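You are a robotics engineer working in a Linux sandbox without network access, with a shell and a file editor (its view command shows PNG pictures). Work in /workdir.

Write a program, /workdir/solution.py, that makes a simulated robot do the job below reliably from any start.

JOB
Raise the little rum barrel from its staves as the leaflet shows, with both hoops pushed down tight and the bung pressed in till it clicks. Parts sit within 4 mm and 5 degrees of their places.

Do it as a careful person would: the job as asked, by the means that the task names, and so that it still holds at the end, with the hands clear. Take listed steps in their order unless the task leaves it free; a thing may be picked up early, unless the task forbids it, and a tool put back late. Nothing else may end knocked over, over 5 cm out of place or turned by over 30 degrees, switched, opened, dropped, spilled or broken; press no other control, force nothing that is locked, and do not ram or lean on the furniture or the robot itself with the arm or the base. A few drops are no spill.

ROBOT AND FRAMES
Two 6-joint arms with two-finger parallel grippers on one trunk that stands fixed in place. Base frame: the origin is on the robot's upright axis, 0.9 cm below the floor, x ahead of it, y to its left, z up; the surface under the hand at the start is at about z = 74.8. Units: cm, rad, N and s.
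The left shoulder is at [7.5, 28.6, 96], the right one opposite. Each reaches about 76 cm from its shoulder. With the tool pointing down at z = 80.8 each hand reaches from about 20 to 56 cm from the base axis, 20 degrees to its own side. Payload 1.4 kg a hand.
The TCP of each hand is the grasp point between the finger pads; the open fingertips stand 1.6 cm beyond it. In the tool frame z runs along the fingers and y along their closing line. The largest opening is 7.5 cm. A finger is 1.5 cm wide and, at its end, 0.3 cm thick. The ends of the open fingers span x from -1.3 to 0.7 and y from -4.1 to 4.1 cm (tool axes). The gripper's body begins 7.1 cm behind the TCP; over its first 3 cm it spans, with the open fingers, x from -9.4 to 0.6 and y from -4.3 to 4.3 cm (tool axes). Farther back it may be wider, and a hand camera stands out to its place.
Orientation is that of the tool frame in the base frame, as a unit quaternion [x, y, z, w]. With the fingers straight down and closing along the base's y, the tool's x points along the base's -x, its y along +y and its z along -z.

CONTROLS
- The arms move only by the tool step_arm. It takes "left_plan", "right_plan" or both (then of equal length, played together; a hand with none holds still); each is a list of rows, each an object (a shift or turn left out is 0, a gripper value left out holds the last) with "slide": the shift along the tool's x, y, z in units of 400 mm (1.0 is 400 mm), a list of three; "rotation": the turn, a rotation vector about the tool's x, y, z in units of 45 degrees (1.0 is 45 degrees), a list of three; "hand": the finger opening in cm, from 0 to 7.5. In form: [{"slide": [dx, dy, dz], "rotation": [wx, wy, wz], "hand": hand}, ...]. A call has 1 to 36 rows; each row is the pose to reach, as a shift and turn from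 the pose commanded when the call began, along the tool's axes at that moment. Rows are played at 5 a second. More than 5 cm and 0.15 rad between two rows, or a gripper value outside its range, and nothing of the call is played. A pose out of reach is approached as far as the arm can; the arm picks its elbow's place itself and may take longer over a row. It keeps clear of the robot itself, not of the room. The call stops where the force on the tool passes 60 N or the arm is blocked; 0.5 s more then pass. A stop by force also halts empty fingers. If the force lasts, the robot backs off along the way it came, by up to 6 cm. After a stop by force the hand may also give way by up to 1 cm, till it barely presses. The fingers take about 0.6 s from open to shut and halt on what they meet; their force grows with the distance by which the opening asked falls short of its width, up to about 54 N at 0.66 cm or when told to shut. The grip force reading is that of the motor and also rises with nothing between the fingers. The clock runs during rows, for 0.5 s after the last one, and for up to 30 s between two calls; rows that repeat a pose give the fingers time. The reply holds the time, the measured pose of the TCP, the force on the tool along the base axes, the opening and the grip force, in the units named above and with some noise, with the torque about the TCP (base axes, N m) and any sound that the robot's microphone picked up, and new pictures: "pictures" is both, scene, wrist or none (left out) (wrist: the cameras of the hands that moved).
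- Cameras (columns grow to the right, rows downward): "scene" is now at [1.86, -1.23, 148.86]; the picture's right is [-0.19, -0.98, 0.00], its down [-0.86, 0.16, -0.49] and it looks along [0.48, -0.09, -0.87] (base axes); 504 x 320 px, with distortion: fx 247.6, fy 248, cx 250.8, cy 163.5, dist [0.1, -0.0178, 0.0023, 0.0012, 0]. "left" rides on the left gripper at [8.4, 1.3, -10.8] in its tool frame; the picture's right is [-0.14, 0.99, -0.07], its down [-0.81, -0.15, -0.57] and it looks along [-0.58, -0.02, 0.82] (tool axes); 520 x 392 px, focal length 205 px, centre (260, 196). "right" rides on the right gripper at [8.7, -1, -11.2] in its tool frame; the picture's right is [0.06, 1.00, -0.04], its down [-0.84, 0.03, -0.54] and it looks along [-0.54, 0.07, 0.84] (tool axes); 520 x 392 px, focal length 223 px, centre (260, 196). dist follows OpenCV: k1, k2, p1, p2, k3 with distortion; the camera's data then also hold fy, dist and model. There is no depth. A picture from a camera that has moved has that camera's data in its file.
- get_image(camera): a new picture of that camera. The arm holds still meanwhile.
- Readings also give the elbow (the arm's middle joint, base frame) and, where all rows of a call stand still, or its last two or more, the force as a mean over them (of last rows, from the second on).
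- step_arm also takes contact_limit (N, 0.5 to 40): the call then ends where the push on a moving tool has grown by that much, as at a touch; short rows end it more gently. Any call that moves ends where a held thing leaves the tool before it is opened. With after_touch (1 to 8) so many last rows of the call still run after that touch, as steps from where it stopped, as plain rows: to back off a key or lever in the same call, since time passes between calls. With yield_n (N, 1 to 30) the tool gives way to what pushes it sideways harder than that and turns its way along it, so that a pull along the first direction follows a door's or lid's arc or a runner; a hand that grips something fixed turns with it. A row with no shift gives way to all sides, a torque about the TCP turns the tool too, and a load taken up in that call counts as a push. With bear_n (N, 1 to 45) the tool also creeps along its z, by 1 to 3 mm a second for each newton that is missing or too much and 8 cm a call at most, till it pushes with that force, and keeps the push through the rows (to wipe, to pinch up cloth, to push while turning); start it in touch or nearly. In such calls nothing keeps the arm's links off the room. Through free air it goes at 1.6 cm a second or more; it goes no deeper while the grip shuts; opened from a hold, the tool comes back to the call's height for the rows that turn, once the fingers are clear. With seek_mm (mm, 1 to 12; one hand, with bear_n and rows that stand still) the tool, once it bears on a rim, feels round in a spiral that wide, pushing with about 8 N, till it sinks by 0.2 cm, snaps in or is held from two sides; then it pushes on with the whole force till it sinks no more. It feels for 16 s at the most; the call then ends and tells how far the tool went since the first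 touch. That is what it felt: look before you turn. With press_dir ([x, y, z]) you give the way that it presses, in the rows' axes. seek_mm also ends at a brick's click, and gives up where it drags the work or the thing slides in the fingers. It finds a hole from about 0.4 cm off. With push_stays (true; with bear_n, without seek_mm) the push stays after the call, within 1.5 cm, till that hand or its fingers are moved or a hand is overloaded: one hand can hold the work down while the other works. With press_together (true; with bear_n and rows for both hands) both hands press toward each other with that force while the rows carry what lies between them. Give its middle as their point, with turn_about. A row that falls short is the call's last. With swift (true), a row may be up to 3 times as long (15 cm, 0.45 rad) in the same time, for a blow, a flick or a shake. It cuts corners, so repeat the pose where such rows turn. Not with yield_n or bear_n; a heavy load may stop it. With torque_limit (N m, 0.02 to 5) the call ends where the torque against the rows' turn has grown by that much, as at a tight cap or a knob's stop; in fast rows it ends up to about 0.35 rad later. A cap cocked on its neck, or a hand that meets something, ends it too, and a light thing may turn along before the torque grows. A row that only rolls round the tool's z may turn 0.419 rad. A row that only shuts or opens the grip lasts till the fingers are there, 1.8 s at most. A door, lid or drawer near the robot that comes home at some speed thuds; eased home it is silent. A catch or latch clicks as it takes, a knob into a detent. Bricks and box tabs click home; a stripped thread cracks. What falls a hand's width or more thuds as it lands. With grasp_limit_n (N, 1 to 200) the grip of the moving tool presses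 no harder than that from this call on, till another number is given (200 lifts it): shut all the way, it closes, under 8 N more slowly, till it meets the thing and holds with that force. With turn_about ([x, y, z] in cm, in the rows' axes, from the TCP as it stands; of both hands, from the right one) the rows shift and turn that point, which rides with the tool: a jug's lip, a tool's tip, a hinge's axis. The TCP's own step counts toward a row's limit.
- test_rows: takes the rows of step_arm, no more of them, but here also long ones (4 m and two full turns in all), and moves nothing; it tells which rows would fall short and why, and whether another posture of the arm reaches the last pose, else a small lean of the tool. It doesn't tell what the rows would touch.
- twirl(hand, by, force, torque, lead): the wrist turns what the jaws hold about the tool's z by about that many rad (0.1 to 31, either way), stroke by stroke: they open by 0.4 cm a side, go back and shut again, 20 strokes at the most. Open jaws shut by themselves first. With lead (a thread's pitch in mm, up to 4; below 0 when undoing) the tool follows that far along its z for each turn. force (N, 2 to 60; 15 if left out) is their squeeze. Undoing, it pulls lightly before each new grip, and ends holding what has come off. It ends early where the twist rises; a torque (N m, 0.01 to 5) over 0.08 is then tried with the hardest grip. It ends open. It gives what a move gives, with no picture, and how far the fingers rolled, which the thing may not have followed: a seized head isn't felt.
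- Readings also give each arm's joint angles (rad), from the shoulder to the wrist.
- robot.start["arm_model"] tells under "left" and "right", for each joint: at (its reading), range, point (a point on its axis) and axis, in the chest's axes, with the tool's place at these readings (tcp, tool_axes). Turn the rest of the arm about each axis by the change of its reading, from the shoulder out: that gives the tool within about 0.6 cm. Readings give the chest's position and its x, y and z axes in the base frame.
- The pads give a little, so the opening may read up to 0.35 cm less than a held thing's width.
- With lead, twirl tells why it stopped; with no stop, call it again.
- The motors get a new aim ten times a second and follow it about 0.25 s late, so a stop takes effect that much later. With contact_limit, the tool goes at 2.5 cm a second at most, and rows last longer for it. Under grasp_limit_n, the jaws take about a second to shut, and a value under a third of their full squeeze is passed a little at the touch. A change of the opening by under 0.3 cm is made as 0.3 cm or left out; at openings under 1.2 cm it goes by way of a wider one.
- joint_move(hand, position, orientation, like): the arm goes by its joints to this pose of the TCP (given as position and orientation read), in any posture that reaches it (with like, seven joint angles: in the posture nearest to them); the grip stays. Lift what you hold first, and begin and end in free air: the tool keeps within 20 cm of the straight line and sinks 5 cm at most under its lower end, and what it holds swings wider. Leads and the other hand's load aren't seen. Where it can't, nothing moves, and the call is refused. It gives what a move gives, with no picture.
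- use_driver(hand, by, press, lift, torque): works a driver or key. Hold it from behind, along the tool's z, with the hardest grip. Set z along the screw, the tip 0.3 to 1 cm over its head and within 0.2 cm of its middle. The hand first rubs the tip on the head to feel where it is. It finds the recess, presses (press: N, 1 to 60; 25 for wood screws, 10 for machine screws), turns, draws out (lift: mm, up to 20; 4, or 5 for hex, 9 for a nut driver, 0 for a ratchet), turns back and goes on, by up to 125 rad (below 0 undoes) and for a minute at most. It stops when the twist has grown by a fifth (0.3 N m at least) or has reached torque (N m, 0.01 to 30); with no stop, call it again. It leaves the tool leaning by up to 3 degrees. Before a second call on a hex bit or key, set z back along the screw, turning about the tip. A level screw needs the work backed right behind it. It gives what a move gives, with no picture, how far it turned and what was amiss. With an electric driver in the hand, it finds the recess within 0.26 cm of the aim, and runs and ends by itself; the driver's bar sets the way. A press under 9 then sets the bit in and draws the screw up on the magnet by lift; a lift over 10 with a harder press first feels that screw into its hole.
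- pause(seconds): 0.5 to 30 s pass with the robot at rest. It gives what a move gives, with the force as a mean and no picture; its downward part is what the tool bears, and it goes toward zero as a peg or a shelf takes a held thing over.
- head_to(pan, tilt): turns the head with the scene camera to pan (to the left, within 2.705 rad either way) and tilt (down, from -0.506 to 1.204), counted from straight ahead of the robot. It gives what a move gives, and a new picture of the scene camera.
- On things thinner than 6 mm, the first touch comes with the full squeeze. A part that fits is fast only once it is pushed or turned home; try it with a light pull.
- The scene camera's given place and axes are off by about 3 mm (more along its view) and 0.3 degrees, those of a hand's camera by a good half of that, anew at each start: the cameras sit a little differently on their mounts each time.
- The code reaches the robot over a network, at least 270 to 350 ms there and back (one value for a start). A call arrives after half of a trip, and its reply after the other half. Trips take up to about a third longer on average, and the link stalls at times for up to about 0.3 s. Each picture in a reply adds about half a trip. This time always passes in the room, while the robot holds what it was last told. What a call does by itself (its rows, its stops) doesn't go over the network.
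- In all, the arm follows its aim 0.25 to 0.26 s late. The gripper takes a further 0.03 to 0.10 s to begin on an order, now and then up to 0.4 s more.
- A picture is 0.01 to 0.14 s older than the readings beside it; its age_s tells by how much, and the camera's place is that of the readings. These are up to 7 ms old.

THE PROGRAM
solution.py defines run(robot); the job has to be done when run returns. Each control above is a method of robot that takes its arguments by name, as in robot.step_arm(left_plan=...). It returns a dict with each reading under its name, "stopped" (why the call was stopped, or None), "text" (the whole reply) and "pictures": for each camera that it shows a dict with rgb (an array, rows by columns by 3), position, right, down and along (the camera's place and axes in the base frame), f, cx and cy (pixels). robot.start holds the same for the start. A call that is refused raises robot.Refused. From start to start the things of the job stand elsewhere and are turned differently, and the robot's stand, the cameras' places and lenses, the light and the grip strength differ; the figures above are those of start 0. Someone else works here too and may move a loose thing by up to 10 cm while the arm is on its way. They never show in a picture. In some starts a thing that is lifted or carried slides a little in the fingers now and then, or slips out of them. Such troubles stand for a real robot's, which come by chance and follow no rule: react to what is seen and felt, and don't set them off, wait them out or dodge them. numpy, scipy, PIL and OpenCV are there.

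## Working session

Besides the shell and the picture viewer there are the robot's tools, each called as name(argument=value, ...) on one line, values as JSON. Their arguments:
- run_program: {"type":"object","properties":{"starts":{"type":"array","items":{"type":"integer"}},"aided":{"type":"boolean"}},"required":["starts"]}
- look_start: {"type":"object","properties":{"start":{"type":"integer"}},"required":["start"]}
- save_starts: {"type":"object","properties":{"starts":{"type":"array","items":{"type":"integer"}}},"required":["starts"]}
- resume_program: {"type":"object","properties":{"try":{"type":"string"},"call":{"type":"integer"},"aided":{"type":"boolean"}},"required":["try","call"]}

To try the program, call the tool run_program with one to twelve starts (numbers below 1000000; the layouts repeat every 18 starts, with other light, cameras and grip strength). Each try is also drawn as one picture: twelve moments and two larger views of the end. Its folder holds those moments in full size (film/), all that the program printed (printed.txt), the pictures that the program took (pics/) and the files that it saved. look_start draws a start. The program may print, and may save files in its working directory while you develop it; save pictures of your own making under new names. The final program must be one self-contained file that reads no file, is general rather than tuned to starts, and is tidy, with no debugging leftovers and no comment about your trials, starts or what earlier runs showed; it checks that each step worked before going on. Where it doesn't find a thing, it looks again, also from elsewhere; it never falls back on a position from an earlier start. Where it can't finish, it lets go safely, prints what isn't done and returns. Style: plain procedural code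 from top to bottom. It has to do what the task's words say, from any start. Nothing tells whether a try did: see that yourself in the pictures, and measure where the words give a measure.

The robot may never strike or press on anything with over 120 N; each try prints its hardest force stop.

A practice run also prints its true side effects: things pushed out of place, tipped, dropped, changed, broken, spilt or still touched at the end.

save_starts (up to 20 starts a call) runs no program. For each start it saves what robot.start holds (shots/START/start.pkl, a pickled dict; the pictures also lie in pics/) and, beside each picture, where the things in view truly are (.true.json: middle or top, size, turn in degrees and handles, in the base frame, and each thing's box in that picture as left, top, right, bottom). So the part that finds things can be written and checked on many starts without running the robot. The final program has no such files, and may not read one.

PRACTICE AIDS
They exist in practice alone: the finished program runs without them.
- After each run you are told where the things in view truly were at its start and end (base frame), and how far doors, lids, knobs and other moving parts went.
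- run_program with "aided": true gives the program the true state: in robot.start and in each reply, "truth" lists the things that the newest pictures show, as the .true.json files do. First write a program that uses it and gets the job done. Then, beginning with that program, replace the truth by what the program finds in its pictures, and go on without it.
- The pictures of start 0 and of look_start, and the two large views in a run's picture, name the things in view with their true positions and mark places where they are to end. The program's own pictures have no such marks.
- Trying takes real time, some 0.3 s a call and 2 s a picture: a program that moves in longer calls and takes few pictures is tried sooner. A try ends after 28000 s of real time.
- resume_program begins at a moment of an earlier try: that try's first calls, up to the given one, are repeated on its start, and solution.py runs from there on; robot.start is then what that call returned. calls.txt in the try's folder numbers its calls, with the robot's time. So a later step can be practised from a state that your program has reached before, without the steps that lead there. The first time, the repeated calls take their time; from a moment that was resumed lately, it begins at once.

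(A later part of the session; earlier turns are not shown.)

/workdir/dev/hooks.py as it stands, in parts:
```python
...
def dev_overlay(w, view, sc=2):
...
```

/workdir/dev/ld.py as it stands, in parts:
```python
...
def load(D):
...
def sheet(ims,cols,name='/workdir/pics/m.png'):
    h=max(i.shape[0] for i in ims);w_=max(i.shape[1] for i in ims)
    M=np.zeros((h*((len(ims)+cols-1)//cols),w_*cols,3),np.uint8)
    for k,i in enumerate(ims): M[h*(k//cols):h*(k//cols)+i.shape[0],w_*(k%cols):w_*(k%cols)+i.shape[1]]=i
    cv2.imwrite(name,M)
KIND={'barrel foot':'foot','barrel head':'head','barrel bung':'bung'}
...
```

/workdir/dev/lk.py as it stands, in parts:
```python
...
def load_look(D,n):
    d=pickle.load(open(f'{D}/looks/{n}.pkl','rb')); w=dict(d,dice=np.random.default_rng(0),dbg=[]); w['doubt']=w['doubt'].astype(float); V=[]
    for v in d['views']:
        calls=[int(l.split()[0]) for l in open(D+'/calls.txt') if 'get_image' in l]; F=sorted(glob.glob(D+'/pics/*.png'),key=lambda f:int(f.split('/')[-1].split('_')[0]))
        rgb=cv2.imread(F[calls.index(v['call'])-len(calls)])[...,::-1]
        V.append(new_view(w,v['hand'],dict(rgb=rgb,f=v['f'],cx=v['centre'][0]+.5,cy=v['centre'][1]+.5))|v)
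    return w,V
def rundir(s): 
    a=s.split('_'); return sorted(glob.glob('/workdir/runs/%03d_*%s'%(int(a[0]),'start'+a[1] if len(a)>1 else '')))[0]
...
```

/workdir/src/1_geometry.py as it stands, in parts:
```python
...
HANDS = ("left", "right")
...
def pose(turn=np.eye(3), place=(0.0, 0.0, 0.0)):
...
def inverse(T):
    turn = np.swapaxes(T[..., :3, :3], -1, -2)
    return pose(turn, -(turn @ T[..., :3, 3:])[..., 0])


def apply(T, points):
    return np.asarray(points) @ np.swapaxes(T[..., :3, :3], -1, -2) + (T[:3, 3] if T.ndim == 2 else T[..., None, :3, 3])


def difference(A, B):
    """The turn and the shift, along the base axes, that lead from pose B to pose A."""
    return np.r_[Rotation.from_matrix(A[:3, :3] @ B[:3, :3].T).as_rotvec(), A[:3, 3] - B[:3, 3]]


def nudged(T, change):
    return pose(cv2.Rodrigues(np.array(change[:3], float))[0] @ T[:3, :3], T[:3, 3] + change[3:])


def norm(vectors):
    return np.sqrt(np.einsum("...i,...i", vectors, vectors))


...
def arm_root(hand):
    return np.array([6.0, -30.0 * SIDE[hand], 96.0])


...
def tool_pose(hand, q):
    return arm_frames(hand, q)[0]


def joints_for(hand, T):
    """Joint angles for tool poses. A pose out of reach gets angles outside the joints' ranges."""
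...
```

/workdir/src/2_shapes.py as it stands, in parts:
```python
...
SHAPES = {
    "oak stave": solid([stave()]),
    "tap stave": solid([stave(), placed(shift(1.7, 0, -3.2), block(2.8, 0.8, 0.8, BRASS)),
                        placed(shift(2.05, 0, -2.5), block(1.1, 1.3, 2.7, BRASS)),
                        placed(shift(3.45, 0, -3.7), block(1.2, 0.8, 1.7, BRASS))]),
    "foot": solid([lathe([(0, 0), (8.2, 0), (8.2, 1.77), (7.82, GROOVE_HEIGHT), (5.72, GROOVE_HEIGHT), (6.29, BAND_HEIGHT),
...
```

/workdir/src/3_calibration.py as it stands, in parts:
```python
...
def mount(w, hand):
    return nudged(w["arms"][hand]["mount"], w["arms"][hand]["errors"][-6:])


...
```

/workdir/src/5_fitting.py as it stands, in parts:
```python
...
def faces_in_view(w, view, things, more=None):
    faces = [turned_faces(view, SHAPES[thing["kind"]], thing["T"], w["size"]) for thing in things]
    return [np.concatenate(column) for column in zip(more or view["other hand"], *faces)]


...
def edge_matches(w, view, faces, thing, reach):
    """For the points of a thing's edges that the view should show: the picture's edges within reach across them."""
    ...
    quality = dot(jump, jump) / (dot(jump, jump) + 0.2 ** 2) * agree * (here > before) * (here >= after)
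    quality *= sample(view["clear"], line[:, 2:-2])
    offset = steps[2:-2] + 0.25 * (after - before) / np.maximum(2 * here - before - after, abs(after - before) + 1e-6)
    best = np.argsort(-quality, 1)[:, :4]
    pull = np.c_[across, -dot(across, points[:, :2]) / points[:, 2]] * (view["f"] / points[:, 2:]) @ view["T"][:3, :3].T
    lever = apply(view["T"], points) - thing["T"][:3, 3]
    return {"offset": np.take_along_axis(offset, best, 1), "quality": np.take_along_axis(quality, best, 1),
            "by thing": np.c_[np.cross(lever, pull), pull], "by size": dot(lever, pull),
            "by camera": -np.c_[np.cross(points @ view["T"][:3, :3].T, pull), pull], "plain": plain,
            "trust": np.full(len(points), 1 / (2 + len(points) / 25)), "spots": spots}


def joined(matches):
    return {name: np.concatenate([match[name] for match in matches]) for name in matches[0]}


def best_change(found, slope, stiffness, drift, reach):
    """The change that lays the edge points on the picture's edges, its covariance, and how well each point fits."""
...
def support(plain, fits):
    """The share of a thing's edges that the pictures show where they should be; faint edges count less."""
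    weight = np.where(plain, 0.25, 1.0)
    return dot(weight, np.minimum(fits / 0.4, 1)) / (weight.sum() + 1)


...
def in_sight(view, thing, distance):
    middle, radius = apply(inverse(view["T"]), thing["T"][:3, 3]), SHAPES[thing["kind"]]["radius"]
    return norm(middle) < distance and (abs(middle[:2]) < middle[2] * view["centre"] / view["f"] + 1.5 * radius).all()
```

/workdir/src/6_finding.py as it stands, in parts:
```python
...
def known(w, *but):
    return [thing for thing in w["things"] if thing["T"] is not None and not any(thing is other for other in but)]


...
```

```bash
cd /workdir && head -c 9000 runs/014*/log.txt
```

```text
38 placing [0.87 0.68]
38 take tap stave [26.18 28.21 76.45] left costs [2.83  inf] grip [-0.08 -0.11  0.94] [-0.01  0.98  0.2 ] 3.44
39      . l [27.96 26.6  80.79] op 3.51 F [1 1 1] e [-4 -4  5 -2 -1 -2]
40     look l tap  92/91 stav 94/66 smal 84/45
41      . l [27.14 27.81 78.2 ] op 3.51 F [ 1 -1  1] e [ 3  1  3  0 -2  0]
42     look l tap  92/95 stav 91/44
42   steer left miss 0.21 [0.17 0.06 0.11] [-0.32  0.21  0.25]
43      . l [26.76 28.71 76.79] op 3.48 F [ 2 -3  4] e [ 6 -2 -8 16 -3 -2]
44     look l tap  89/79 stav 89/33
44   steer left miss 0.31 [ 0.05  0.03 -0.31] [-0.27  0.14  0.64]
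45      . l [26.77 28.71 76.78] op 3.48 F [ 2 -4  6] e [ 6 -2 -7 14 -3  1]
46     look l tap  89/79 stav 90/33
46   steer left miss 0.31 [ 0.06  0.03 -0.3 ] [-0.1   0.12  0.45]
47      . l [26.64 28.87 76.58] op 1.32 F [ 0 -1  2] e [-1 -5  7 -3 -3  4]
48      . l [26.93 28.92 81.39] op 1.32 F [ 0 -1 -2] e [ -4   5  -3 -11   2   6]
49     look l *tap  96/40 stav 93/73 oak  93/43
49 SNAP held real 34 s, clock 57, cpu 1, size 0.994
49 pass left [ 0.75  0.77  1.69 -1.    0.68 -0.53] [-1.03  0.56  6.59] [ 0.18 -0.5  -0.85]
50      . l [50.86 -2.71 92.  ] op 1.32 F [-3  2  0] e [-236 -251  149  663  547  726]
51      . l [ 42.1  -19.4   97.05] op 1.32 F [-2  2  1] e [-2  6 11 16  1  8]
52     look l *tap  25/37 oak  86/98
53      . r [ 38.1  -23.87 105.35] op 3.81 F [ 1 -1  0] e [-3 -7  3 -3  1 -3]
55     look lr *tap  58/106 stav 96/32 oak  88/98
56      . r [ 38.8  -22.41 103.43] op 3.81 F [ 1 -1  2] e [ 3  9  1 -4  6 14]
58     look lr *tap  54/99 stav 96/29 oak  98/95 bung 83/50 oak  90/98
58   steer right miss 0.39 [0.24 0.16 0.26] [-0.44  0.07  0.95]
59      . r [ 39.76 -20.51 101.66] op 3.81 F [ 0 -1  3] e [ 2  2 -3  2  1 -2]
61     look lr *tap  56/98 stav 96/26 oak  98/96 bung 76/51 oak  90/98
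61   steer right miss 0.08 [-0.    0.05  0.06] [-0.19 -0.31 -0.12]
62      . r [ 39.81 -20.57 101.58] op 1.50 F [-2 -1  0] e [ 2  2 -1 -1  4 -4]
63      . l [ 42.26 -19.28  96.66] op 3.42 F [-2  2  0] e [ 0  4 13 18  3 -6]
64      . l [ 42.54 -14.45  96.71] op 3.42 F [ 2 -2 -3] e [  1   6  -5 -19  -3  15]
66     look lr *tap  64/129 stav 96/27 oak  98/96 bung 79/51 bung 68/21
66 SNAP held real 64 s, clock 87, cpu 3, size 0.995
67      . l [ 56.76  22.9  100.45] op 3.42 F [ 0  0 -3] e [  435   381   163 -1134  -551  -259]
68      . l [ 32.8   42.78 106.53] op 3.42 F [ 1  0 -2] e [ 2 -1  0 -1  0  4]
69      . r [36.2  -0.04 94.89] op 1.50 F [-3 -3  0] e [ 0 -1 17 -1  7  2]
70      . l [34.04 11.59 88.45] op 3.42 F [0 1 2] e [-3  4  4 -1  0  1]
72     look lr *tap  83/170 oak  98/119 foot 85/514 head 95/60 stav 93/112
72 SNAP insert real 86 s, clock 112, cpu 3, size 0.995
73      . r [36.87  0.35 94.22] op 1.50 F [-3 -2  0] e [-3  5 -3  5 -4  2]
75     look lr *tap  83/169 oak  99/119 foot 85/478 head 95/56 stav 93/208
75   steer right miss 0.28 [ 0.19  0.11 -0.17] [-0.1  -0.56 -0.05]
76      . r [36.78  0.43 94.1 ] op 1.50 F [-2 -3 -1] e [ 3  7 -4  9  4 -1]
78     look lr *tap  84/169 oak  99/120 foot 87/478 head 96/57 stav 93/207
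78   steer right miss 0.46 [ 0.23  0.29 -0.25] [ 0.64 -0.22  0.15]
79      . r [36.95  0.59 94.37] op 1.50 F [ 2  0 -1] e [-2  2 -5  1 -1 -3]
81     look lr *tap  85/168 oak  99/122 foot 87/465 head 95/56 stav 93/205
81   steer right miss 0.07 [ 0.03 -0.06  0.01] [0.07 0.06 0.15]
82      . r [37.49  0.34 94.11] op 1.50 F [-5 -2  0] e [ 2 -6  7  1  0 -9]
84     look lr *tap  85/168 oak  99/127 foot 87/471 head 95/56 stav 93/206
84   steer right miss 0.18 [0.12 0.01 0.12] [-0.25  0.24  0.41]
85      . r [37.71  0.47 93.94] op 1.50 F [-2 -2  0] e [ 0  8 -8  5 -1  1]
87     look lr *tap  84/167 oak  99/128 foot 88/473 head 95/56 stav 93/203
87   steer right miss 0.13 [ 0.07 -0.05 -0.09] [ 0.06 -0.22  0.08]
88      . r [37.85  0.41 93.9 ] op 1.50 F [4 2 0] e [-3  5 -3 -4 -2 -3]
90     look lr *tap  81/147 oak  98/129 foot 87/480 head 95/55 stav 93/205
90   steer right miss 0.21 [-0.14 -0.04 -0.15] [-0.04 -0.02 -0.18]
91      . r [37.68  0.16 94.  ] op 1.50 F [4 2 1] e [ 0 -4  5  2  8 -2]
93     look lr *tap  85/167 oak  98/129 foot 87/483 head 95/56 stav 92/204
93   steer right miss 0.40 [-0.12  0.38 -0.03] [ 0.48  0.19 -0.17]
94      . r [37.85  0.43 92.49] op 1.50 F [-2 -1  1] e [ 1  1 -3  1 -2 -7]
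96     look lr *tap  86/157 oak  99/133 foot 87/487 head 95/58 stav 93/208
96   steer right miss 0.19 [-0.02 -0.15  0.1 ] [-0.58  0.07  0.35]
97      . r [37.89  0.25 92.43] op 1.50 F [-5 -4  0] e [ 3 -4  4 -2  7  5]
99     look lr *tap  86/156 oak  97/141 foot 87/500 head 95/62 stav 94/207
99   steer right miss 0.26 [-0.13  0.21  0.  ] [ 0.21  0.22 -0.35]
100      . r [37.81  0.33 92.36] op 1.50 F [0 0 0] e [-1  3 -2  6 -3 -7]
102     look lr *tap  86/156 oak  98/135 foot 87/495 head 95/62 stav 94/208
102   steer right miss 0.12 [ 0.05  0.08 -0.07] [ 0.02 -0.21  0.06]
103      . r [37.95  0.42 92.44] op 1.50 F [-2 -2  1] e [ 0  3 -5  0  2  7]
105     look lr *tap  83/136 oak  98/136 foot 86/493 head 95/57 stav 94/207
105   steer right miss 0.09 [-0.06 -0.05 -0.01] [ 0.06 -0.08 -0.34]
106      . r [38.    0.39 91.43] op 1.50 F [0 0 0] e [ 2  2 -5  6  6 -3]
108     look lr *tap  87/155 oak  95/146 foot 86/499 head 93/67 stav 94/206
108   steer right miss 0.06 [ 0.05 -0.01  0.01] [0.11 0.25 0.3 ]
109      . r [38.27  0.22 90.73] op 1.50 F [-1  0  1] e [-1 -6  3  2 -2 -7]
111     look lr *tap  88/129 oak  94/152 foot 86/517 head 89/70 stav 94/203
111   steer right miss 0.23 [-0.06  0.06  0.21] [-0.05  0.26  0.1 ]
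112      . r [38.4   0.28 90.76] op 2.19 F [-1  0  2] e [-2 -6  3 -5 -2 -4]
113      . r [38.67 -1.67 94.  ] op 2.19 F [-1  0 -2] e [ 3  0  8 -9  0  4]
115     look lr oak  94/152 tap  88/188 foot 87/525 head 92/74 stav 93/112
115 seated [-0.14  1.66  0.54  0.2   0.05  0.01]
116      . r [ 32.75 -42.82 106.47] op 2.19 F [ 4 -2  3] e [4 0 1 0 6 4]
116 SNAP stave 0 real 130 s, clock 152, cpu 5, size 0.995
116 placing [0.64  inf]
116 take oak stave [ 61.5  -27.71  76.66] right costs [ inf  inf  inf  inf 4.54 4.84  inf 3.05 2.4   inf  inf  inf 3.06  inf] grip [-0.15  0.   -3.45] [-0.88 -0.    0.48] 6.81
117      . l [ 32.6   42.79 106.38] op 3.42 F [ 0 -1 -2] e [ 0 -7  6 -2  2 -3]
118      . r [ 58.99 -23.3   81.8 ] op 6.84 F [-8 -1  1] e [-2  0 -6 -1  1  0]
119     look r oak  16/78 oak  81/73 wide 45/136
120      . r [ 58.81 -24.1   79.14] op 6.84 F [5 1 1] e [  2  -8  20 -13   0  -4]
121     look r oak  9/70 oak  83/73 wide 57/111
121   steer right miss 0.15 [ 0.1  -0.1   0.03] [ 0.   -0.04 -0.25]
122      . r [ 59.28 -24.64  77.36] op 6.84 F [-8  0  0] e [  1   5 -12  12   0  -3]
123     look r oak  5/55 oak  81/72 wide 65/92
123   steer right miss 0.19 [ 0.07  0.12 -0.13] [-0.04  0.15 -0.18]
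124      . r [ 59.15 -24.85  76.87] op 6.84 F [0 1 1] e [-1  4 10 -6  4 -1]
125     look r oak  4/54 oak  82/67 wide 68/88
125   steer right miss 0.57 [ 0.22 -0.27  0.45] [ 0.45  0.19 -0.03]
126      . r [ 59.1  -24.99  76.9 ] op 4.77 F [ 0 -1  1] e [ -4  -3  22 -12   2   2]
127      . r [ 58.71 -25.11  81.28] op 4.77 F [ 0  0 -2] e [  0  -2  26 -12   4   0]
128     look r *oak  93/47 oak  16/82 wide 59/166
128 SNAP held real 149 s, clock 178, cpu 7, size 0.994
128 pass right [-0.01  0.17  2.19  0.23  0.63 -1.04] [-1.04 -0.56  6.6 ] [ 0.18  0.5  -0.85]
129      . r [ 44.57 -20.13  89.06] op 4.77 F [4 1 0] e [  14  106 -155  106  137  219]
130      . r [ 42.43 -19.34  90.  ] op 4.77 F [ 2  0 -1] e [ 1 -1  7  1 15  6]
131     look r *oak  71/47 stav 94/40 foot 82/275 oak  95/40 tap  95/79
132      . l [42.66 -6.57 95.88] op 3.81 F [0 0 2] e [-1 -2 -2 11  1 -4]
134     look lr *oak  60/122 tap  95/106 foot 83/305 head 97/96 oak  96/40
135      . l [43.15 -8.5  95.25] op 3.81 F [-5  3  1] e [-1  3  1 -1 -2  6]
137     look lr *oak  59/120 tap  95/93 foot 85/325 head 97/96 oak  96/41
137   steer left miss 0.16 [0.04 0.15 0.01] [-0.26 -0.13 -0.42]
138      . l [ 43.86 -11.27  94.67] op 3.81 F [-3  3  0] e [ -2  -1   5 -10  -5   5]
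140     look lr *oak  57/122 tap  96/79 foot 87/305 head 97/96 oak  96/41
140   steer left miss 0.12 [ 0.06 -0.05 -0.09] [ 0.26 -0.13 -0.06]
141      . l [ 43.94 -11.35  94.67] op 1.47 F [-2  2  1] e [-2  4 -4 -3 -9  6]
142      . r [ 42.5  -19.37  90.26] op 6.87 F [0 0 1] e [-4  1  5  6  0 -9]
143      . r [ 40.93 -23.25  92.8 ] op 6.87 F [ 0  1 -2] e [ 6 -7  3 -7  9  8]
145     look lr *oak  71/139 tap  96/75 foot 89/272 head 97/92 oak  96/53
145 SNAP held real 181 s, clock 209, cpu 9, size 0.994
146      . r [ 32.63 -42.84 106.21] op 6.87 F [ 1  1 -2] e [ 0 -8  7 -5 -2 -2]
147      . l [37.09 -3.71 94.93] op 1.50 F [0 0 1] e [-2  6  8  3  0 -5]
148      . r [ 36.3  -17.23  82.22] op 6.87 F [2 0 2] e [ 1 -1  8 -3  3  7]
150     look lr *oak  90/164 tap  83/97 foot 89/387 oak  91/37 head 94/53
150 SNAP insert real 198 s, clock 226, cpu 9, size 0.994
151      . l [37.7  -3.7  94.75] op 1.50 F [ 4 -4  2] e [-1  0 -9  9  3  4]
153     look lr *oak  84/129 tap  86/124 foot 90/379 oak  91/37 head 94/53
153   steer lef
```

```bash
cd /workdir && grep -E 'seated|SNAP|take|pass|sound|click|thud' runs/014*/log.txt | cut -c1-160; python3 dev/lk.py 14 3 1 55 119 140 $(grep seated runs/014*/log.txt | tail -1 | cut -d' ' -f1)r
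```

```text
38 take tap stave [26.18 28.21 76.45] left costs [2.83  inf] grip [-0.08 -0.11  0.94] [-0.01  0.98  0.2 ] 3.44
49 SNAP held real 34 s, clock 57, cpu 1, size 0.994
49 pass left [ 0.75  0.77  1.69 -1.    0.68 -0.53] [-1.03  0.56  6.59] [ 0.18 -0.5  -0.85]
66 SNAP held real 64 s, clock 87, cpu 3, size 0.995
72 SNAP insert real 86 s, clock 112, cpu 3, size 0.995
115 seated [-0.14  1.66  0.54  0.2   0.05  0.01]
116 SNAP stave 0 real 130 s, clock 152, cpu 5, size 0.995
116 take oak stave [ 61.5  -27.71  76.66] right costs [ inf  inf  inf  inf 4.54 4.84  inf 3.05 2.4   inf  inf  inf 3.06  inf] grip [-0.15  0.   -3.45] [-0.88 -0
128 SNAP held real 149 s, clock 178, cpu 7, size 0.994
128 pass right [-0.01  0.17  2.19  0.23  0.63 -1.04] [-1.04 -0.56  6.6 ] [ 0.18  0.5  -0.85]
145 SNAP held real 181 s, clock 209, cpu 9, size 0.994
150 SNAP insert real 198 s, clock 226, cpu 9, size 0.994
190 seated [0.12 1.73 0.21 0.19 0.01 0.  ]
191 SNAP stave 1 real 242 s, clock 264, cpu 12, size 0.994
191 take oak stave [ 31.23 -41.34  74.72] right costs [ inf  inf  inf 3.21 3.66  inf 2.99  inf 5.65  inf 3.39 6.  ] grip [-1.08  0.   -5.24] [1. 0. 0.] 6.81
200 SNAP held real 254 s, clock 278, cpu 13, size 0.994
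200 pass right [ 0.39  0.23  1.85  1.    1.   -1.75] [-1.05 -0.51  6.66] [ 0.19  0.39 -0.9 ]
219 SNAP held real 290 s, clock 308, cpu 16, size 0.994
225 SNAP insert real 314 s, clock 329, cpu 17, size 0.994
268 seated [ 0.17  1.82  0.14  0.25  0.04 -0.08]
269 SNAP stave 2 real 365 s, clock 371, cpu 19, size 0.994
269 take oak stave [52.62 27.15 74.66] left costs [ inf  inf 3.01 5.12  inf  inf 6.84  inf 5.47 5.83] grip [-1.08  0.   -5.24] [1. 0. 0.] 6.80
281 SNAP held real 383 s, clock 394, cpu 21, size 0.994
281 pass left [ 0.11  0.43  1.69  0.81  1.25 -1.37] [-1.05 -0.51  6.66] [ 0.19  0.39 -0.9 ]
297 SNAP held real 410 s, clock 418, cpu 22, size 0.994
303 SNAP insert real 429 s, clock 439, cpu 22, size 0.994
340 seated [ 0.33  1.84  0.03  0.19  0.01 -0.03]
341 SNAP stave 3 real 469 s, clock 476, cpu 25, size 0.994
```

View /workdir/pics/m.png

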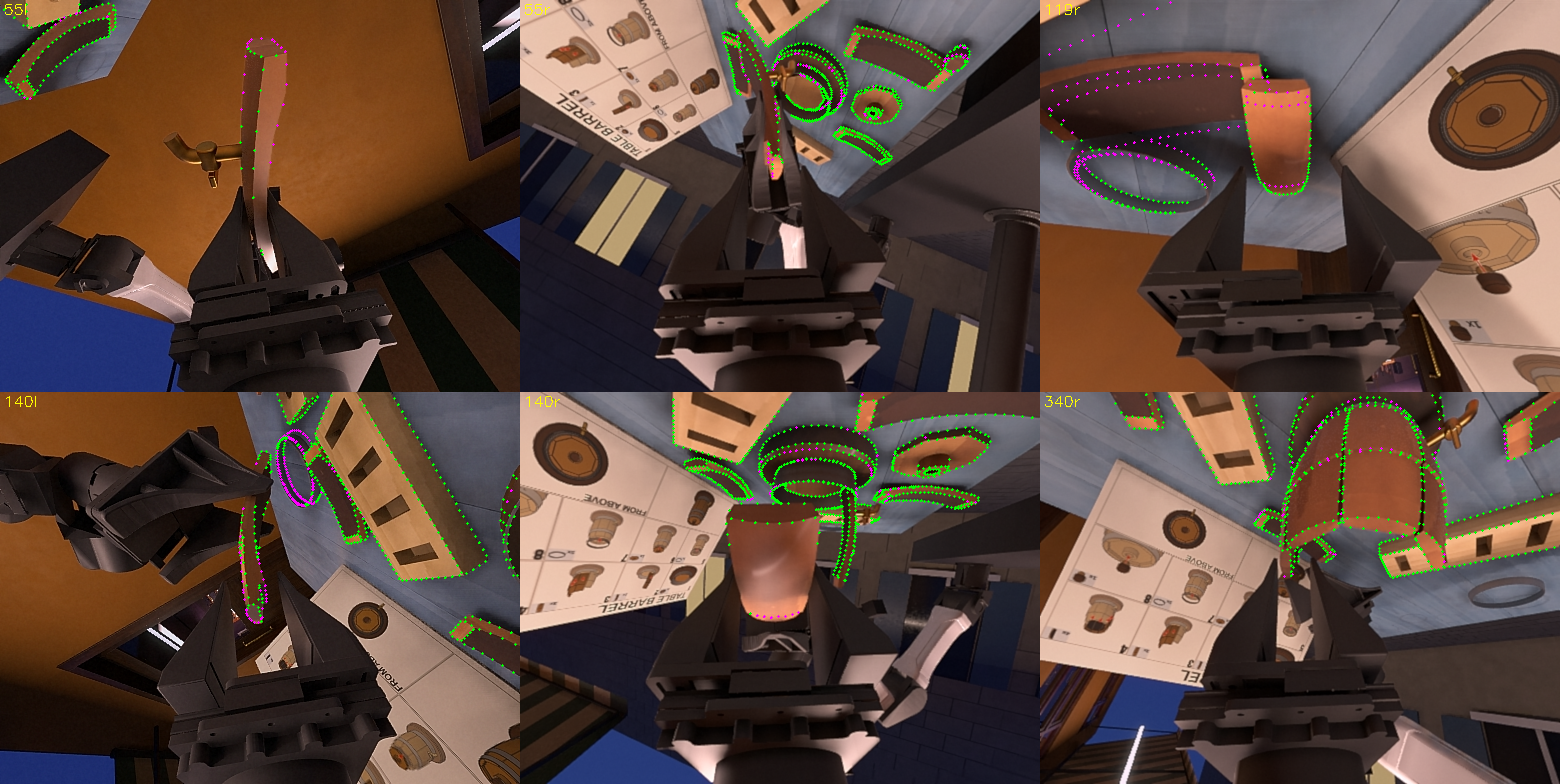

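```bash
cd /workdir && cat > dev/a2.py <<'E'
__name__='x'; exec(open('/workdir/dev/lk.py').read())
D=rundir('14'); w0=pickle.load(open(D+'/snap116.pkl','rb'))
w,V=load_look(D,119); v=V[0]; print('cam',v['T'][:3,3],v['read'])
for a,b in zip(w['things'],w0['things']): print(a['kind'],b['T'][:3,3],difference(a['T'],b['T']),np.sqrt(np.diag(w0['doubt'])[a['terms']]))
T0=tool_pose('right',v['read']+v['terms']@w0['arms']['right']['errors'])@mount(w0,'right'); print(difference(v['T'],T0)*[57,57,57,1,1,1])
print((w0['arms']['right']['errors'].reshape(-1,6)*1000).round(0))
im1=dev_overlay(w,v,1.4); v['T']=T0; sheet([dev_overlay(w0,v,1.4),im1],2)
E
python3 dev/a2.py
```

```text
cam [ 53.33 -13.62  89.04] [0.13 1.14 0.69 1.25 1.92 1.15]
foot [43.19 -0.48 74.34] [-0.    0.   -0.   -0.02  0.02 -0.01] [0.   0.   0.01 0.06 0.06 0.06]
leaflet [65.97 -4.36 74.41] [ 0.  0. -0.  0.  0.  0.] [0.02 0.02 0.02 0.32 0.32 0.32]
stave block [ 47.03 -18.01  75.77] [ 0.    0.    0.   -0.   -0.01  0.02] [0.01 0.01 0.01 0.1  0.11 0.11]
stave block [41.9  21.52 75.81] [-0.    0.   -0.   -0.01  0.   -0.01] [0.   0.   0.   0.07 0.07 0.07]
head [28.47 -1.37 74.31] [-0.    0.   -0.   -0.01  0.02 -0.  ] [0.   0.   0.01 0.06 0.06 0.06]
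tap stave [37.2   0.65 84.35] [-0.    0.   -0.   -0.01  0.02 -0.01] [0.01 0.   0.01 0.05 0.06 0.06]
oak stave [ 31.32 -41.43  74.75] [ 0.   -0.   -0.   -0.03  0.05  0.  ] [0.01 0.01 0.01 0.11 0.11 0.11]
oak stave [ 61.5  -27.71  76.66] [ 0.03  0.01  0.01 -0.34  0.09  0.29] [0.01 0.01 0.01 0.12 0.12 0.13]
oak stave [59.78  2.24 74.61] [-0.    0.    0.   -0.03  0.01 -0.01] [0.01 0.01 0.01 0.1  0.1  0.1 ]
oak stave [25.21 11.01 74.84] [-0.    0.   -0.   -0.    0.01 -0.  ] [0.01 0.   0.   0.06 0.06 0.06]
oak stave [52.69 27.15 74.69] [-0.   -0.   -0.   -0.02 -0.01 -0.01] [0.01 0.01 0.01 0.1  0.09 0.09]
oak stave [ 30.45 -12.19  74.76] [-0.    0.    0.   -0.01  0.02 -0.  ] [0.01 0.01 0.01 0.07 0.08 0.08]
oak stave [ 50.96 -26.8   74.62] [-0.02  0.02  0.01 -0.02 -0.03  0.14] [0.03 0.03 0.03 0.17 0.17 0.14]
bung block [ 37.95 -35.17  75.26] [ 0.    0.   -0.   -0.03  0.04  0.01] [0.01 0.01 0.01 0.11 0.11 0.11]
wide hoop [ 50.56 -39.07  73.99] [ 0.    0.01  0.   -0.27  0.06  0.04] [0.01 0.01 0.02 0.12 0.12 0.12]
small hoop [42.11 44.72 74.16] [-0.   -0.   -0.   -0.   -0.02 -0.01] [0.01 0.01 0.02 0.12 0.12 0.12]
bung [ 23.69 -15.42  74.28] [ 0.    0.    0.   -0.01  0.02  0.  ] [0.01 0.01 0.02 0.1  0.1  0.11]
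[ 0.22 -0.87  0.16  0.32  0.12 -0.04]
[[ 26.   2.  -7. -96. -14.  30.]
 [  0.   1.   3.   2.  -5.   0.]
 [  0.   7.  -2.   3.   3.  -0.]
 [  0.   0.  -0.   1.  -0.  -0.]
 [ -2.   0.  -0.  -0.   0.  -0.]
 [  0.   0.   0.   0.   0.  -0.]
 [  1.   3.   0.  82. -20. -16.]]
```

View /workdir/pics/m.png

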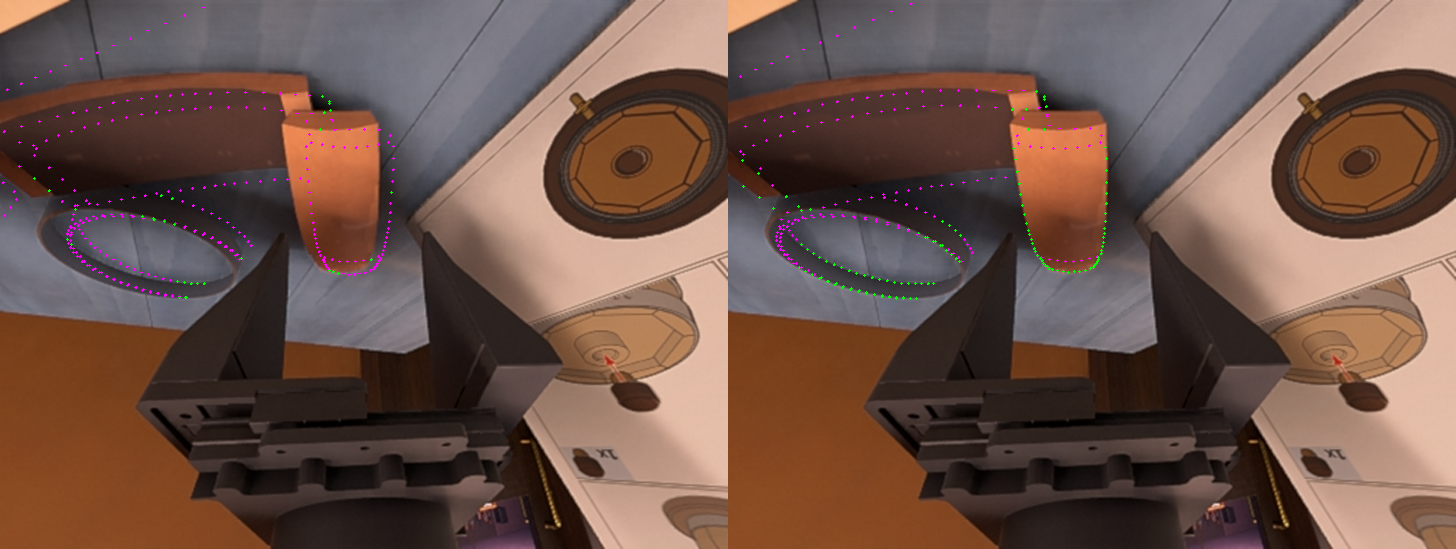

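```bash
cd /workdir && cat > dev/a2.py <<'E'
__name__='x'; exec(open('/workdir/dev/lk.py').read())
import copy
D=rundir('14'); w0=pickle.load(open(D+'/snap116.pkl','rb'))
def fitcam(w,v,reaches):
    near=[t for t in known(w) if t['kind']!='leaflet' and in_sight(v,t,50)]
    for r in reaches:
        F=faces_in_view(w,v,near); f=joined([m for m in [edge_matches(w,v,F,t,r) for t in near] if m])
        c,_,fits=best_change(f,f['by camera'],np.diag([.03]*3+[1.]*3)@np.diag(np.array([.03]*3+[1.]*3)**-3),np.zeros(6),r); v['T']=nudged(v['T'],c)
    return support(f['plain'],fits)
for n in (119,121,125):
    w,V=load_look(D,n); v=V[0]; q0=v['read']+v['terms']@w0['arms']['right']['errors']
    T0=tool_pose('right',q0)@mount(w0,'right'); v['T']=T0
    s=fitcam(w0,v,(30,20,12,8,4,2,2)); print(n,s,difference(v['T'],T0)*[57,57,57,1,1,1],1000*(joints_for('right',v['T']@inverse(mount(w0,'right')))-q0),v['read'])
    print(np.diag(v['terms'][:,12:18]),np.diag(v['terms'][:,24:30]))
E
python3 dev/a2.py; sed -n 117,122p runs/014*/calls.txt; ls runs/014*/pics/*.json | sed -n 56,58p; python3 - <<'E'
import glob,json
F=sorted(glob.glob('/workdir/runs/014_start15/pics/*.json')); print(json.load(open(F[50])))
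E
```

```text
119 0.9056324106570878 [ 0.41 -0.08 -0.11  1.24 -0.53 -0.22] [ -14.78  129.5  -245.66  109.79   -8.92  -12.33] [0.13 1.14 0.69 1.25 1.92 1.15]
[ 0.    2.12  1.27  0.11 -0.09  0.  ] [ 0.95  1.   -1.    0.12  0.43  1.  ]
121 0.9117710086831498 [ 0.28 -0.28 -0.09  1.11 -0.5  -0.17] [ -12.91   79.78 -149.93   61.47   -5.76  -11.01] [0.1  1.14 0.78 1.17 1.88 1.11]
[ 0.    2.12  1.26  0.09 -0.08  0.  ] [-0.95  1.    0.4  -0.38 -0.89 -0.24]
125 0.897336675374827 [ 0.35 -0.1  -0.08  1.17 -0.48 -0.2 ] [ -12.55   95.76 -181.84   80.45   -7.38  -10.77] [0.09 1.19 0.77 1.13 1.89 1.1 ]
[ 0.    2.14  1.25  0.09 -0.08  0.01] [-0.87  0.67  0.52 -0.59  0.76 -0.23]
117 160.4 s step_arm
118 168.5 s step_arm
119 168.8 s get_image
120 170.6 s step_arm
121 170.9 s get_image
122 172.5 s step_arm
runs/014_start15/pics/164_left.json
runs/014_start15/pics/165_right.json
runs/014_start15/pics/169_left.json
{'position': [36.73, -33.16, 88.79], 'right': [-0.958, 0.2864, -0.013], 'down': [-0.04, -0.0887, 0.9953], 'along': [0.2839, 0.954, 0.0964], 'f': 202.8, 'cx': 260.0, 'cy': 196.0, 'age_s': 0.04}
```

```bash
cd /workdir && cat > dev/a3.py <<'E'
__name__='x'; exec(open('/workdir/dev/t7.py').read())
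def mid(w,t):
    q=SHAPES[t['kind']]['quads'].reshape(-1,3); return apply(t['T'],w['size']*(q.min(0)+q.max(0))/2)
def align(w,th):
    K=[t for t in known(w) if t['kind']!='leaflet']; P0=np.array([mid(w,t) for t in K]); P=P0; th=[t for t in th if t['name']!='leaflet']; Q=np.array([t['centre'] for t in th])
    same=np.array([[KIND.get(t['name'],t['name'])==k['kind'] for k in K] for t in th])
    for lim in (4,1.2,.6,.4):
        D=norm(Q[:,None]-P)+99*~same; j=D.argmin(1); ok=D.min(1)<lim; a=P0[j[ok]]; b=Q[ok]
        R=Rotation.align_vectors(b-b.mean(0),a-a.mean(0))[0]; s=np.sqrt(((b-b.mean(0))**2).sum()/((a-a.mean(0))**2).sum()); t=b.mean(0)-s*R.apply(a.mean(0)); P=s*R.apply(P0)+t
    return R,s,t,np.sqrt(np.mean((P[j[ok]]-b)**2))
if sys.argv[0].endswith('a3.py'):
  for s in range(18):
    w,V,th=pickle.load(open(f'/tmp/det{s}.pkl','rb')); R,sc,t,res=align(w,th)
    print(s,np.degrees(R.as_rotvec()),'%.3f res %.2f'%(sc,res),*[sc*R.apply(arm_root(h))+t-arm_root(h) for h in HANDS],*[(1000*w['arms'][h]['errors'][:6]).astype(int) for h in HANDS])
E
python3 dev/a3.py
```

```text
0 [-0.06 -0.54 -0.58] 0.994 res 0.04 [ 0.51 -0.3  -0.34] [-0.09  0.08 -0.28] [ 12   8 -12  21  61 -38] [ 12   6 -20  11  -3 -52]
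1 [ 0.05 -0.3   0.37] 1.003 res 0.04 [ 0.75  0.02 -0.54] [ 1.14 -0.18 -0.59] [ -3  -4   3  33 -32 -21] [ 5  1 -3 60 16 -1]
2 [-0.03 -0.27 -1.44] 1.007 res 0.03 [ 1.94  0.29 -0.75] [ 0.43 -0.12 -0.73] [-24  -4  -5  96 -14 -23] [ 25  -2 -10  42   0  38]
3 [ 0.09 -0.16  1.78] 1.001 res 0.04 [-0.    0.   -0.09] [ 1.86 -0.02 -0.18] [ 24   2  -9  15 -16  -4] [-29   2  -3  86   5 -28]
4 [ 0.01 -0.29 -0.38] 0.998 res 0.03 [-0.42 -0.   -0.05] [-0.82  0.15 -0.06] [ -9   0  -3 -12 -10 -12] [  6   0  -6 -28   5  -5]
5 [ 0.01 -0.2  -0.59] 1.003 res 0.04 [ 0.89  0.37 -0.21] [ 0.27  0.16 -0.22] [-15  -3  -2  43 -25  27] [  9   0  -3  23   0 -41]
6 [-0.1  -0.21 -2.01] 1.006 res 0.04 [ 0.47  0.27 -0.39] [-1.65 -0.04 -0.28] [-46   0   0  26 -27  70] [ 32 -11  -8 -42 -14 -20]
7 [-0.03 -0.2   0.7 ] 0.992 res 0.04 [ 0.26 -0.03  0.21] [0.99 0.47 0.24] [21  0  1 -3 26 26] [  1   5  -4  35  37 -71]
8 [ 0.11 -0.49 -1.77] 1.000 res 0.03 [ 0.58  0.23 -0.07] [-1.26  0.25 -0.19] [-33   5   2  23 -14  28] [ 36   4   0 -47  26 -25]
9 [-0.05 -0.11  0.21] 0.996 res 0.04 [ 1.16 -0.18 -0.19] [ 1.38  0.07 -0.13] [ 5 -2  1 38 17 22] [ 11  -2  -2  54  27 -17]
10 [-0.06 -0.56  0.78] 0.996 res 0.04 [-0.52 -0.02 -0.08] [ 0.29  0.25 -0.02] [ 18   5  -6 -14   7 -15] [ -4   4   0   4  22 -54]
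11 [-0.03 -0.44 -1.17] 1.006 res 0.05 [-0.93  0.08 -0.21] [-2.16 -0.26 -0.18] [-20  -1  -2 -20   0  15] [ 18  -5  -7 -67 -11   5]
12 [-0.1  -0.47  1.23] 1.001 res 0.04 [-0.77  0.24 -0.18] [ 0.52  0.22 -0.07] [ 18   2 -12 -14 -13  11] [-23   6  -1  28  -4 -30]
13 [-0.05 -0.33  0.97] 1.003 res 0.04 [ 0.17  0.06 -0.37] [ 1.19 -0.14 -0.31] [ 11   6  -7  22 -19  -3] [-19  -4   7  48  -8  26]
14 [ 0.01 -0.32  1.23] 1.003 res 0.04 [-1.98 -0.05 -0.29] [-0.69 -0.21 -0.3 ] [ 26  -4  -8 -63  14  35] [-33  -1  -3 -20 -27  53]
15 [-0.07 -0.32 -2.12] 0.997 res 0.04 [-0.14  0.2   0.06] [-2.36  0.41  0.13] [-31   7  -5  -2  21  97] [  25    1   -1 -101  -15   29]
16 [ 0.15 -0.18  0.77] 0.995 res 0.05 [ 0.23 -0.14  0.12] [ 1.04  0.16 -0.03] [31  1  0 -1 56 46] [-12  -2   1  41  -5 -61]
17 [-0.02 -0.29  1.98] 1.003 res 0.03 [-0.95  0.15 -0.5 ] [ 1.13  0.03 -0.48] [ 25  -2  -7 -22 -37 -36] [-30  -3   1  51  13  19]
```

```bash
cd /workdir && cat > dev/a4.py <<'E'
exec(open('/workdir/dev/a3.py').read())
exec(open('/workdir/dev/lk.py').read())
def fitcam(w,v,reaches,things):
    near=[t for t in things if t['kind']!='leaflet' and in_sight(v,t,70)]
    for r in reaches:
        F=faces_in_view(w,v,near); M=[m for m in [edge_matches(w,v,F,t,r) for t in near] if m]
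        if not M: return 0,0,0
        f=joined(M); c,d,fits=best_change(f,f['by camera'],np.diag(np.array([.03]*3+[1.]*3)**-2),np.zeros(6),r); v['T']=nudged(v['T'],c)
    return support(f['plain'],fits),len(fits),np.sqrt(np.diag(d))
if sys.argv[0].endswith('a4.py'):
  D=rundir('14'); w0=pickle.load(open(rundir('13')+'/snap38.pkl','rb')); th=pickle.load(open('/tmp/det15.pkl','rb'))[2]
  R,sc,t,res=align(w0,th); out=[]
  def tr(T): return pose(R.as_matrix()@T[:3,:3],sc*R.apply(T[:3,3])+t)
  for n in sorted(int(f.split('/')[-1][:-4]) for f in glob.glob(D+'/looks/*')):
    w,V=load_look(D,n); things=[a for a,b in zip(w0['things'],w['things']) if norm(a['T'][:3,3]-b['T'][:3,3])<1.5 and a['kind']!='foot']
    for v in V:
        s,c,d=fitcam(w0,v,(30,20,12,8,4,2,2) if 118<n<129 else (6,4,2,2),things)
        if s>.75 and d[3:].max()<.15: out.append((n,v['hand'],v['read'],tr(v['T'])@inverse(w['arms'][v['hand']]['mount']),np.diag(v['terms'][:,24:30]),bool(w['arms'][v['hand']]['held'])))
  w,V,th=pickle.load(open('/tmp/det15.pkl','rb')); R,sc,t,res=align(w,th)
  out+=[(0,v['hand'],v['read'],tr(v['T'])@inverse(w['arms'][v['hand']]['mount']),np.diag(v['terms'][:,24:30]),False) for v in V]
  pickle.dump(out,open('/tmp/cams15.pkl','wb'))
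  for h in HANDS:
    last=9
    for n,hh,q,T,way,held in out:
        if hh==h and norm(q-last)>.5:
            last=q; T0=tool_pose(h,q); d=difference(T,T0)
            print(h[0],n,q,'rot',np.round(1000*d[:3]).astype(int),'tcp',d[3:],'dq',np.round(1000*(joints_for(h,T)-q)).astype(int))
E
python3 dev/a4.py
```

```text
l 40 [0.31 0.49 2.05 1.02 1.95 1.09] rot [ 31 -62  76] tcp [ 0.81  0.32 -0.4 ] dq [-16   1   0 -21  20  80]
l 72 [ 0.45 -0.06  2.39  0.2   1.4   0.66] rot [-20  27  90] tcp [0.51 0.   0.06] dq [-4  8 -8  1 25 89]
l 137 [ 0.58  0.55  1.9  -0.54  0.81  0.98] rot [ 0 85 48] tcp [ 0.26 -0.23  0.2 ] dq [ 5 -3 -8 25 34 83]
l 150 [ 0.76  0.46  1.41  0.81  1.24 -0.21] rot [18 33 91] tcp [-0.18 -0.11 -0.31] dq [ 8  7 -2  1 35 98]
l 205 [ 0.81 -0.22  2.16  0.5   1.05 -2.  ] rot [26 49 81] tcp [-0.26  0.45 -0.7 ] dq [ 24  -9  13  -2  53 105]
l 225 [0.81 0.69 1.02 0.99 1.6  0.53] rot [-8 12 88] tcp [ 0.05 -0.4  -0.29] dq [  7  13 -10   4  28  92]
l 272 [ 0.1   0.87  1.25  1.03  1.56 -0.24] rot [16 -2 95] tcp [ 0.11 -0.12 -0.2 ] dq [ -1  10 -11  -1  15  94]
l 0 [ 0.88 -0.13  1.62  1.29  1.59  0.87] rot [-7  2 94] tcp [ 0.32 -0.21 -0.13] dq [ 5 -1  7 -7 30 95]
l 0 [-0.44 -0.21  2.12  1.01  0.91  1.86] rot [-23  52  74] tcp [ 0.19  0.62 -0.44] dq [-8  4  5 -1 15 81]
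l 0 [-0.42 -0.07  1.9   1.29  1.4  -0.33] rot [ 5 14 95] tcp [ 0.13 -0.02 -0.1 ] dq [-5  5  1 -9 12 91]
l 0 [ 0.9   0.14  1.87  0.76  2.31 -1.83] rot [-48 -38  70] tcp [-0.3   0.61 -0.17] dq [  5  -1  18 -13  27  96]
l 0 [ 0.64  0.72  0.86  1.29  1.8  -1.88] rot [-13 -16  89] tcp [-0.55  0.43 -0.23] dq [ 10 -20  47 -24  26  98]
l 0 [ 0.05  0.48  1.27  1.41  1.98 -1.83] rot [ 18 -43  85] tcp [-0.53  0.28 -0.02] dq [  2 -11  26 -19  18  95]
l 0 [-0.31  0.29  1.39  1.14  1.54 -1.88] rot [-19   0  93] tcp [-0.6   0.08 -0.35] dq [ 1 -4 15 -8 13 96]
l 0 [-0.47 -0.23  1.87  0.94  1.56 -1.69] rot [-42 -16  84] tcp [-0.41 -0.04 -0.44] dq [ 0  1  7 -4  7 95]
r 55 [-0.04 -0.18  1.81  1.18  0.92 -1.63] rot [ 12 -85 -36] tcp [-0.33  0.09  1.16] dq [  2 -95  63 -84  -1  51]
r 72 [ 0.62  0.47  1.38  1.12  1.09 -0.64] rot [ 49 -57 -38] tcp [-0.33  1.31  0.06] dq [  29  -69  105 -145   10   75]
r 119 [0.13 1.14 0.69 1.25 1.92 1.15] rot [  40 -100  -42] tcp [ 1.16 -0.2  -0.41] dq [ -16  -90  192 -196  -25   31]
r 150 [0.01 0.42 2.19 0.4  0.86 0.22] rot [ 11 -82 -33] tcp [-0.2  -0.05  0.32] dq [  -8  -75  105 -136   -6   35]
r 193 [-0.44  0.25  2.29  0.73  1.58  0.39] rot [ -28 -105  -41] tcp [ 0.07 -0.79 -0.25] dq [ -48  -80   86 -113  -21   -8]
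r 202 [ 0.36  0.22  1.87  1.1   1.02 -1.79] rot [ 32 -76 -43] tcp [-0.08  0.85  0.25] dq [  27  -85   95 -137   -1   83]
r 225 [ 0.08  0.39  1.91  0.48  0.96 -0.56] rot [ 19 -80 -33] tcp [-0.16  0.03  0.84] dq [  -2  -83  107 -128    1   41]
r 303 [ 0.57  0.56  1.22  1.05  1.79 -0.06] rot [ 63 -68 -32] tcp [-0.5   1.45  0.19] dq [  30  -69  108 -116    7   65]
r 0 [ 0.89 -0.13  1.62  1.29  1.6   0.88] rot [ 81 -37 -34] tcp [-1.07  2.18  0.61] dq [ 80 -37  33 -79  27 112]
r 0 [-0.43 -0.21  2.12  1.01  0.91  1.87] rot [-18 -88 -28] tcp [-0.78 -0.55  1.06] dq [-42 -92  57 -47 -25  -9]
r 0 [-0.43 -0.07  1.9   1.3   1.4  -0.32] rot [ -28 -100  -45] tcp [-0.18 -0.65  0.02] dq [-45 -93  71 -81 -18   1]
r 0 [ 0.9   0.14  1.87  0.75  2.31 -1.83] rot [ 93 -53 -24] tcp [-1.33  1.13  0.3 ] dq [ 53 -24  31 -43  18 103]
r 0 [ 0.64  0.72  0.83  1.31  1.8  -1.88] rot [ 72 -67 -33] tcp [-0.61  1.21  0.39] dq [  28  -89  159 -153    4   65]
r 0 [ 0.05  0.48  1.28  1.4   1.98 -1.83] rot [  20 -113  -39] tcp [-0.53  0.21  0.18] dq [   3 -100  138 -134  -13   46]
r 0 [-0.31  0.3   1.39  1.14  1.54 -1.87] rot [  -7 -107  -31] tcp [-0.5  -0.44  1.19] dq [ -21 -100  116 -120  -21   19]
r 0 [-0.47 -0.23  1.87  0.94  1.57 -1.68] rot [ -20 -110  -23] tcp [-0.83 -0.5   1.63] dq [-44 -90  55 -71 -40   2]
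```

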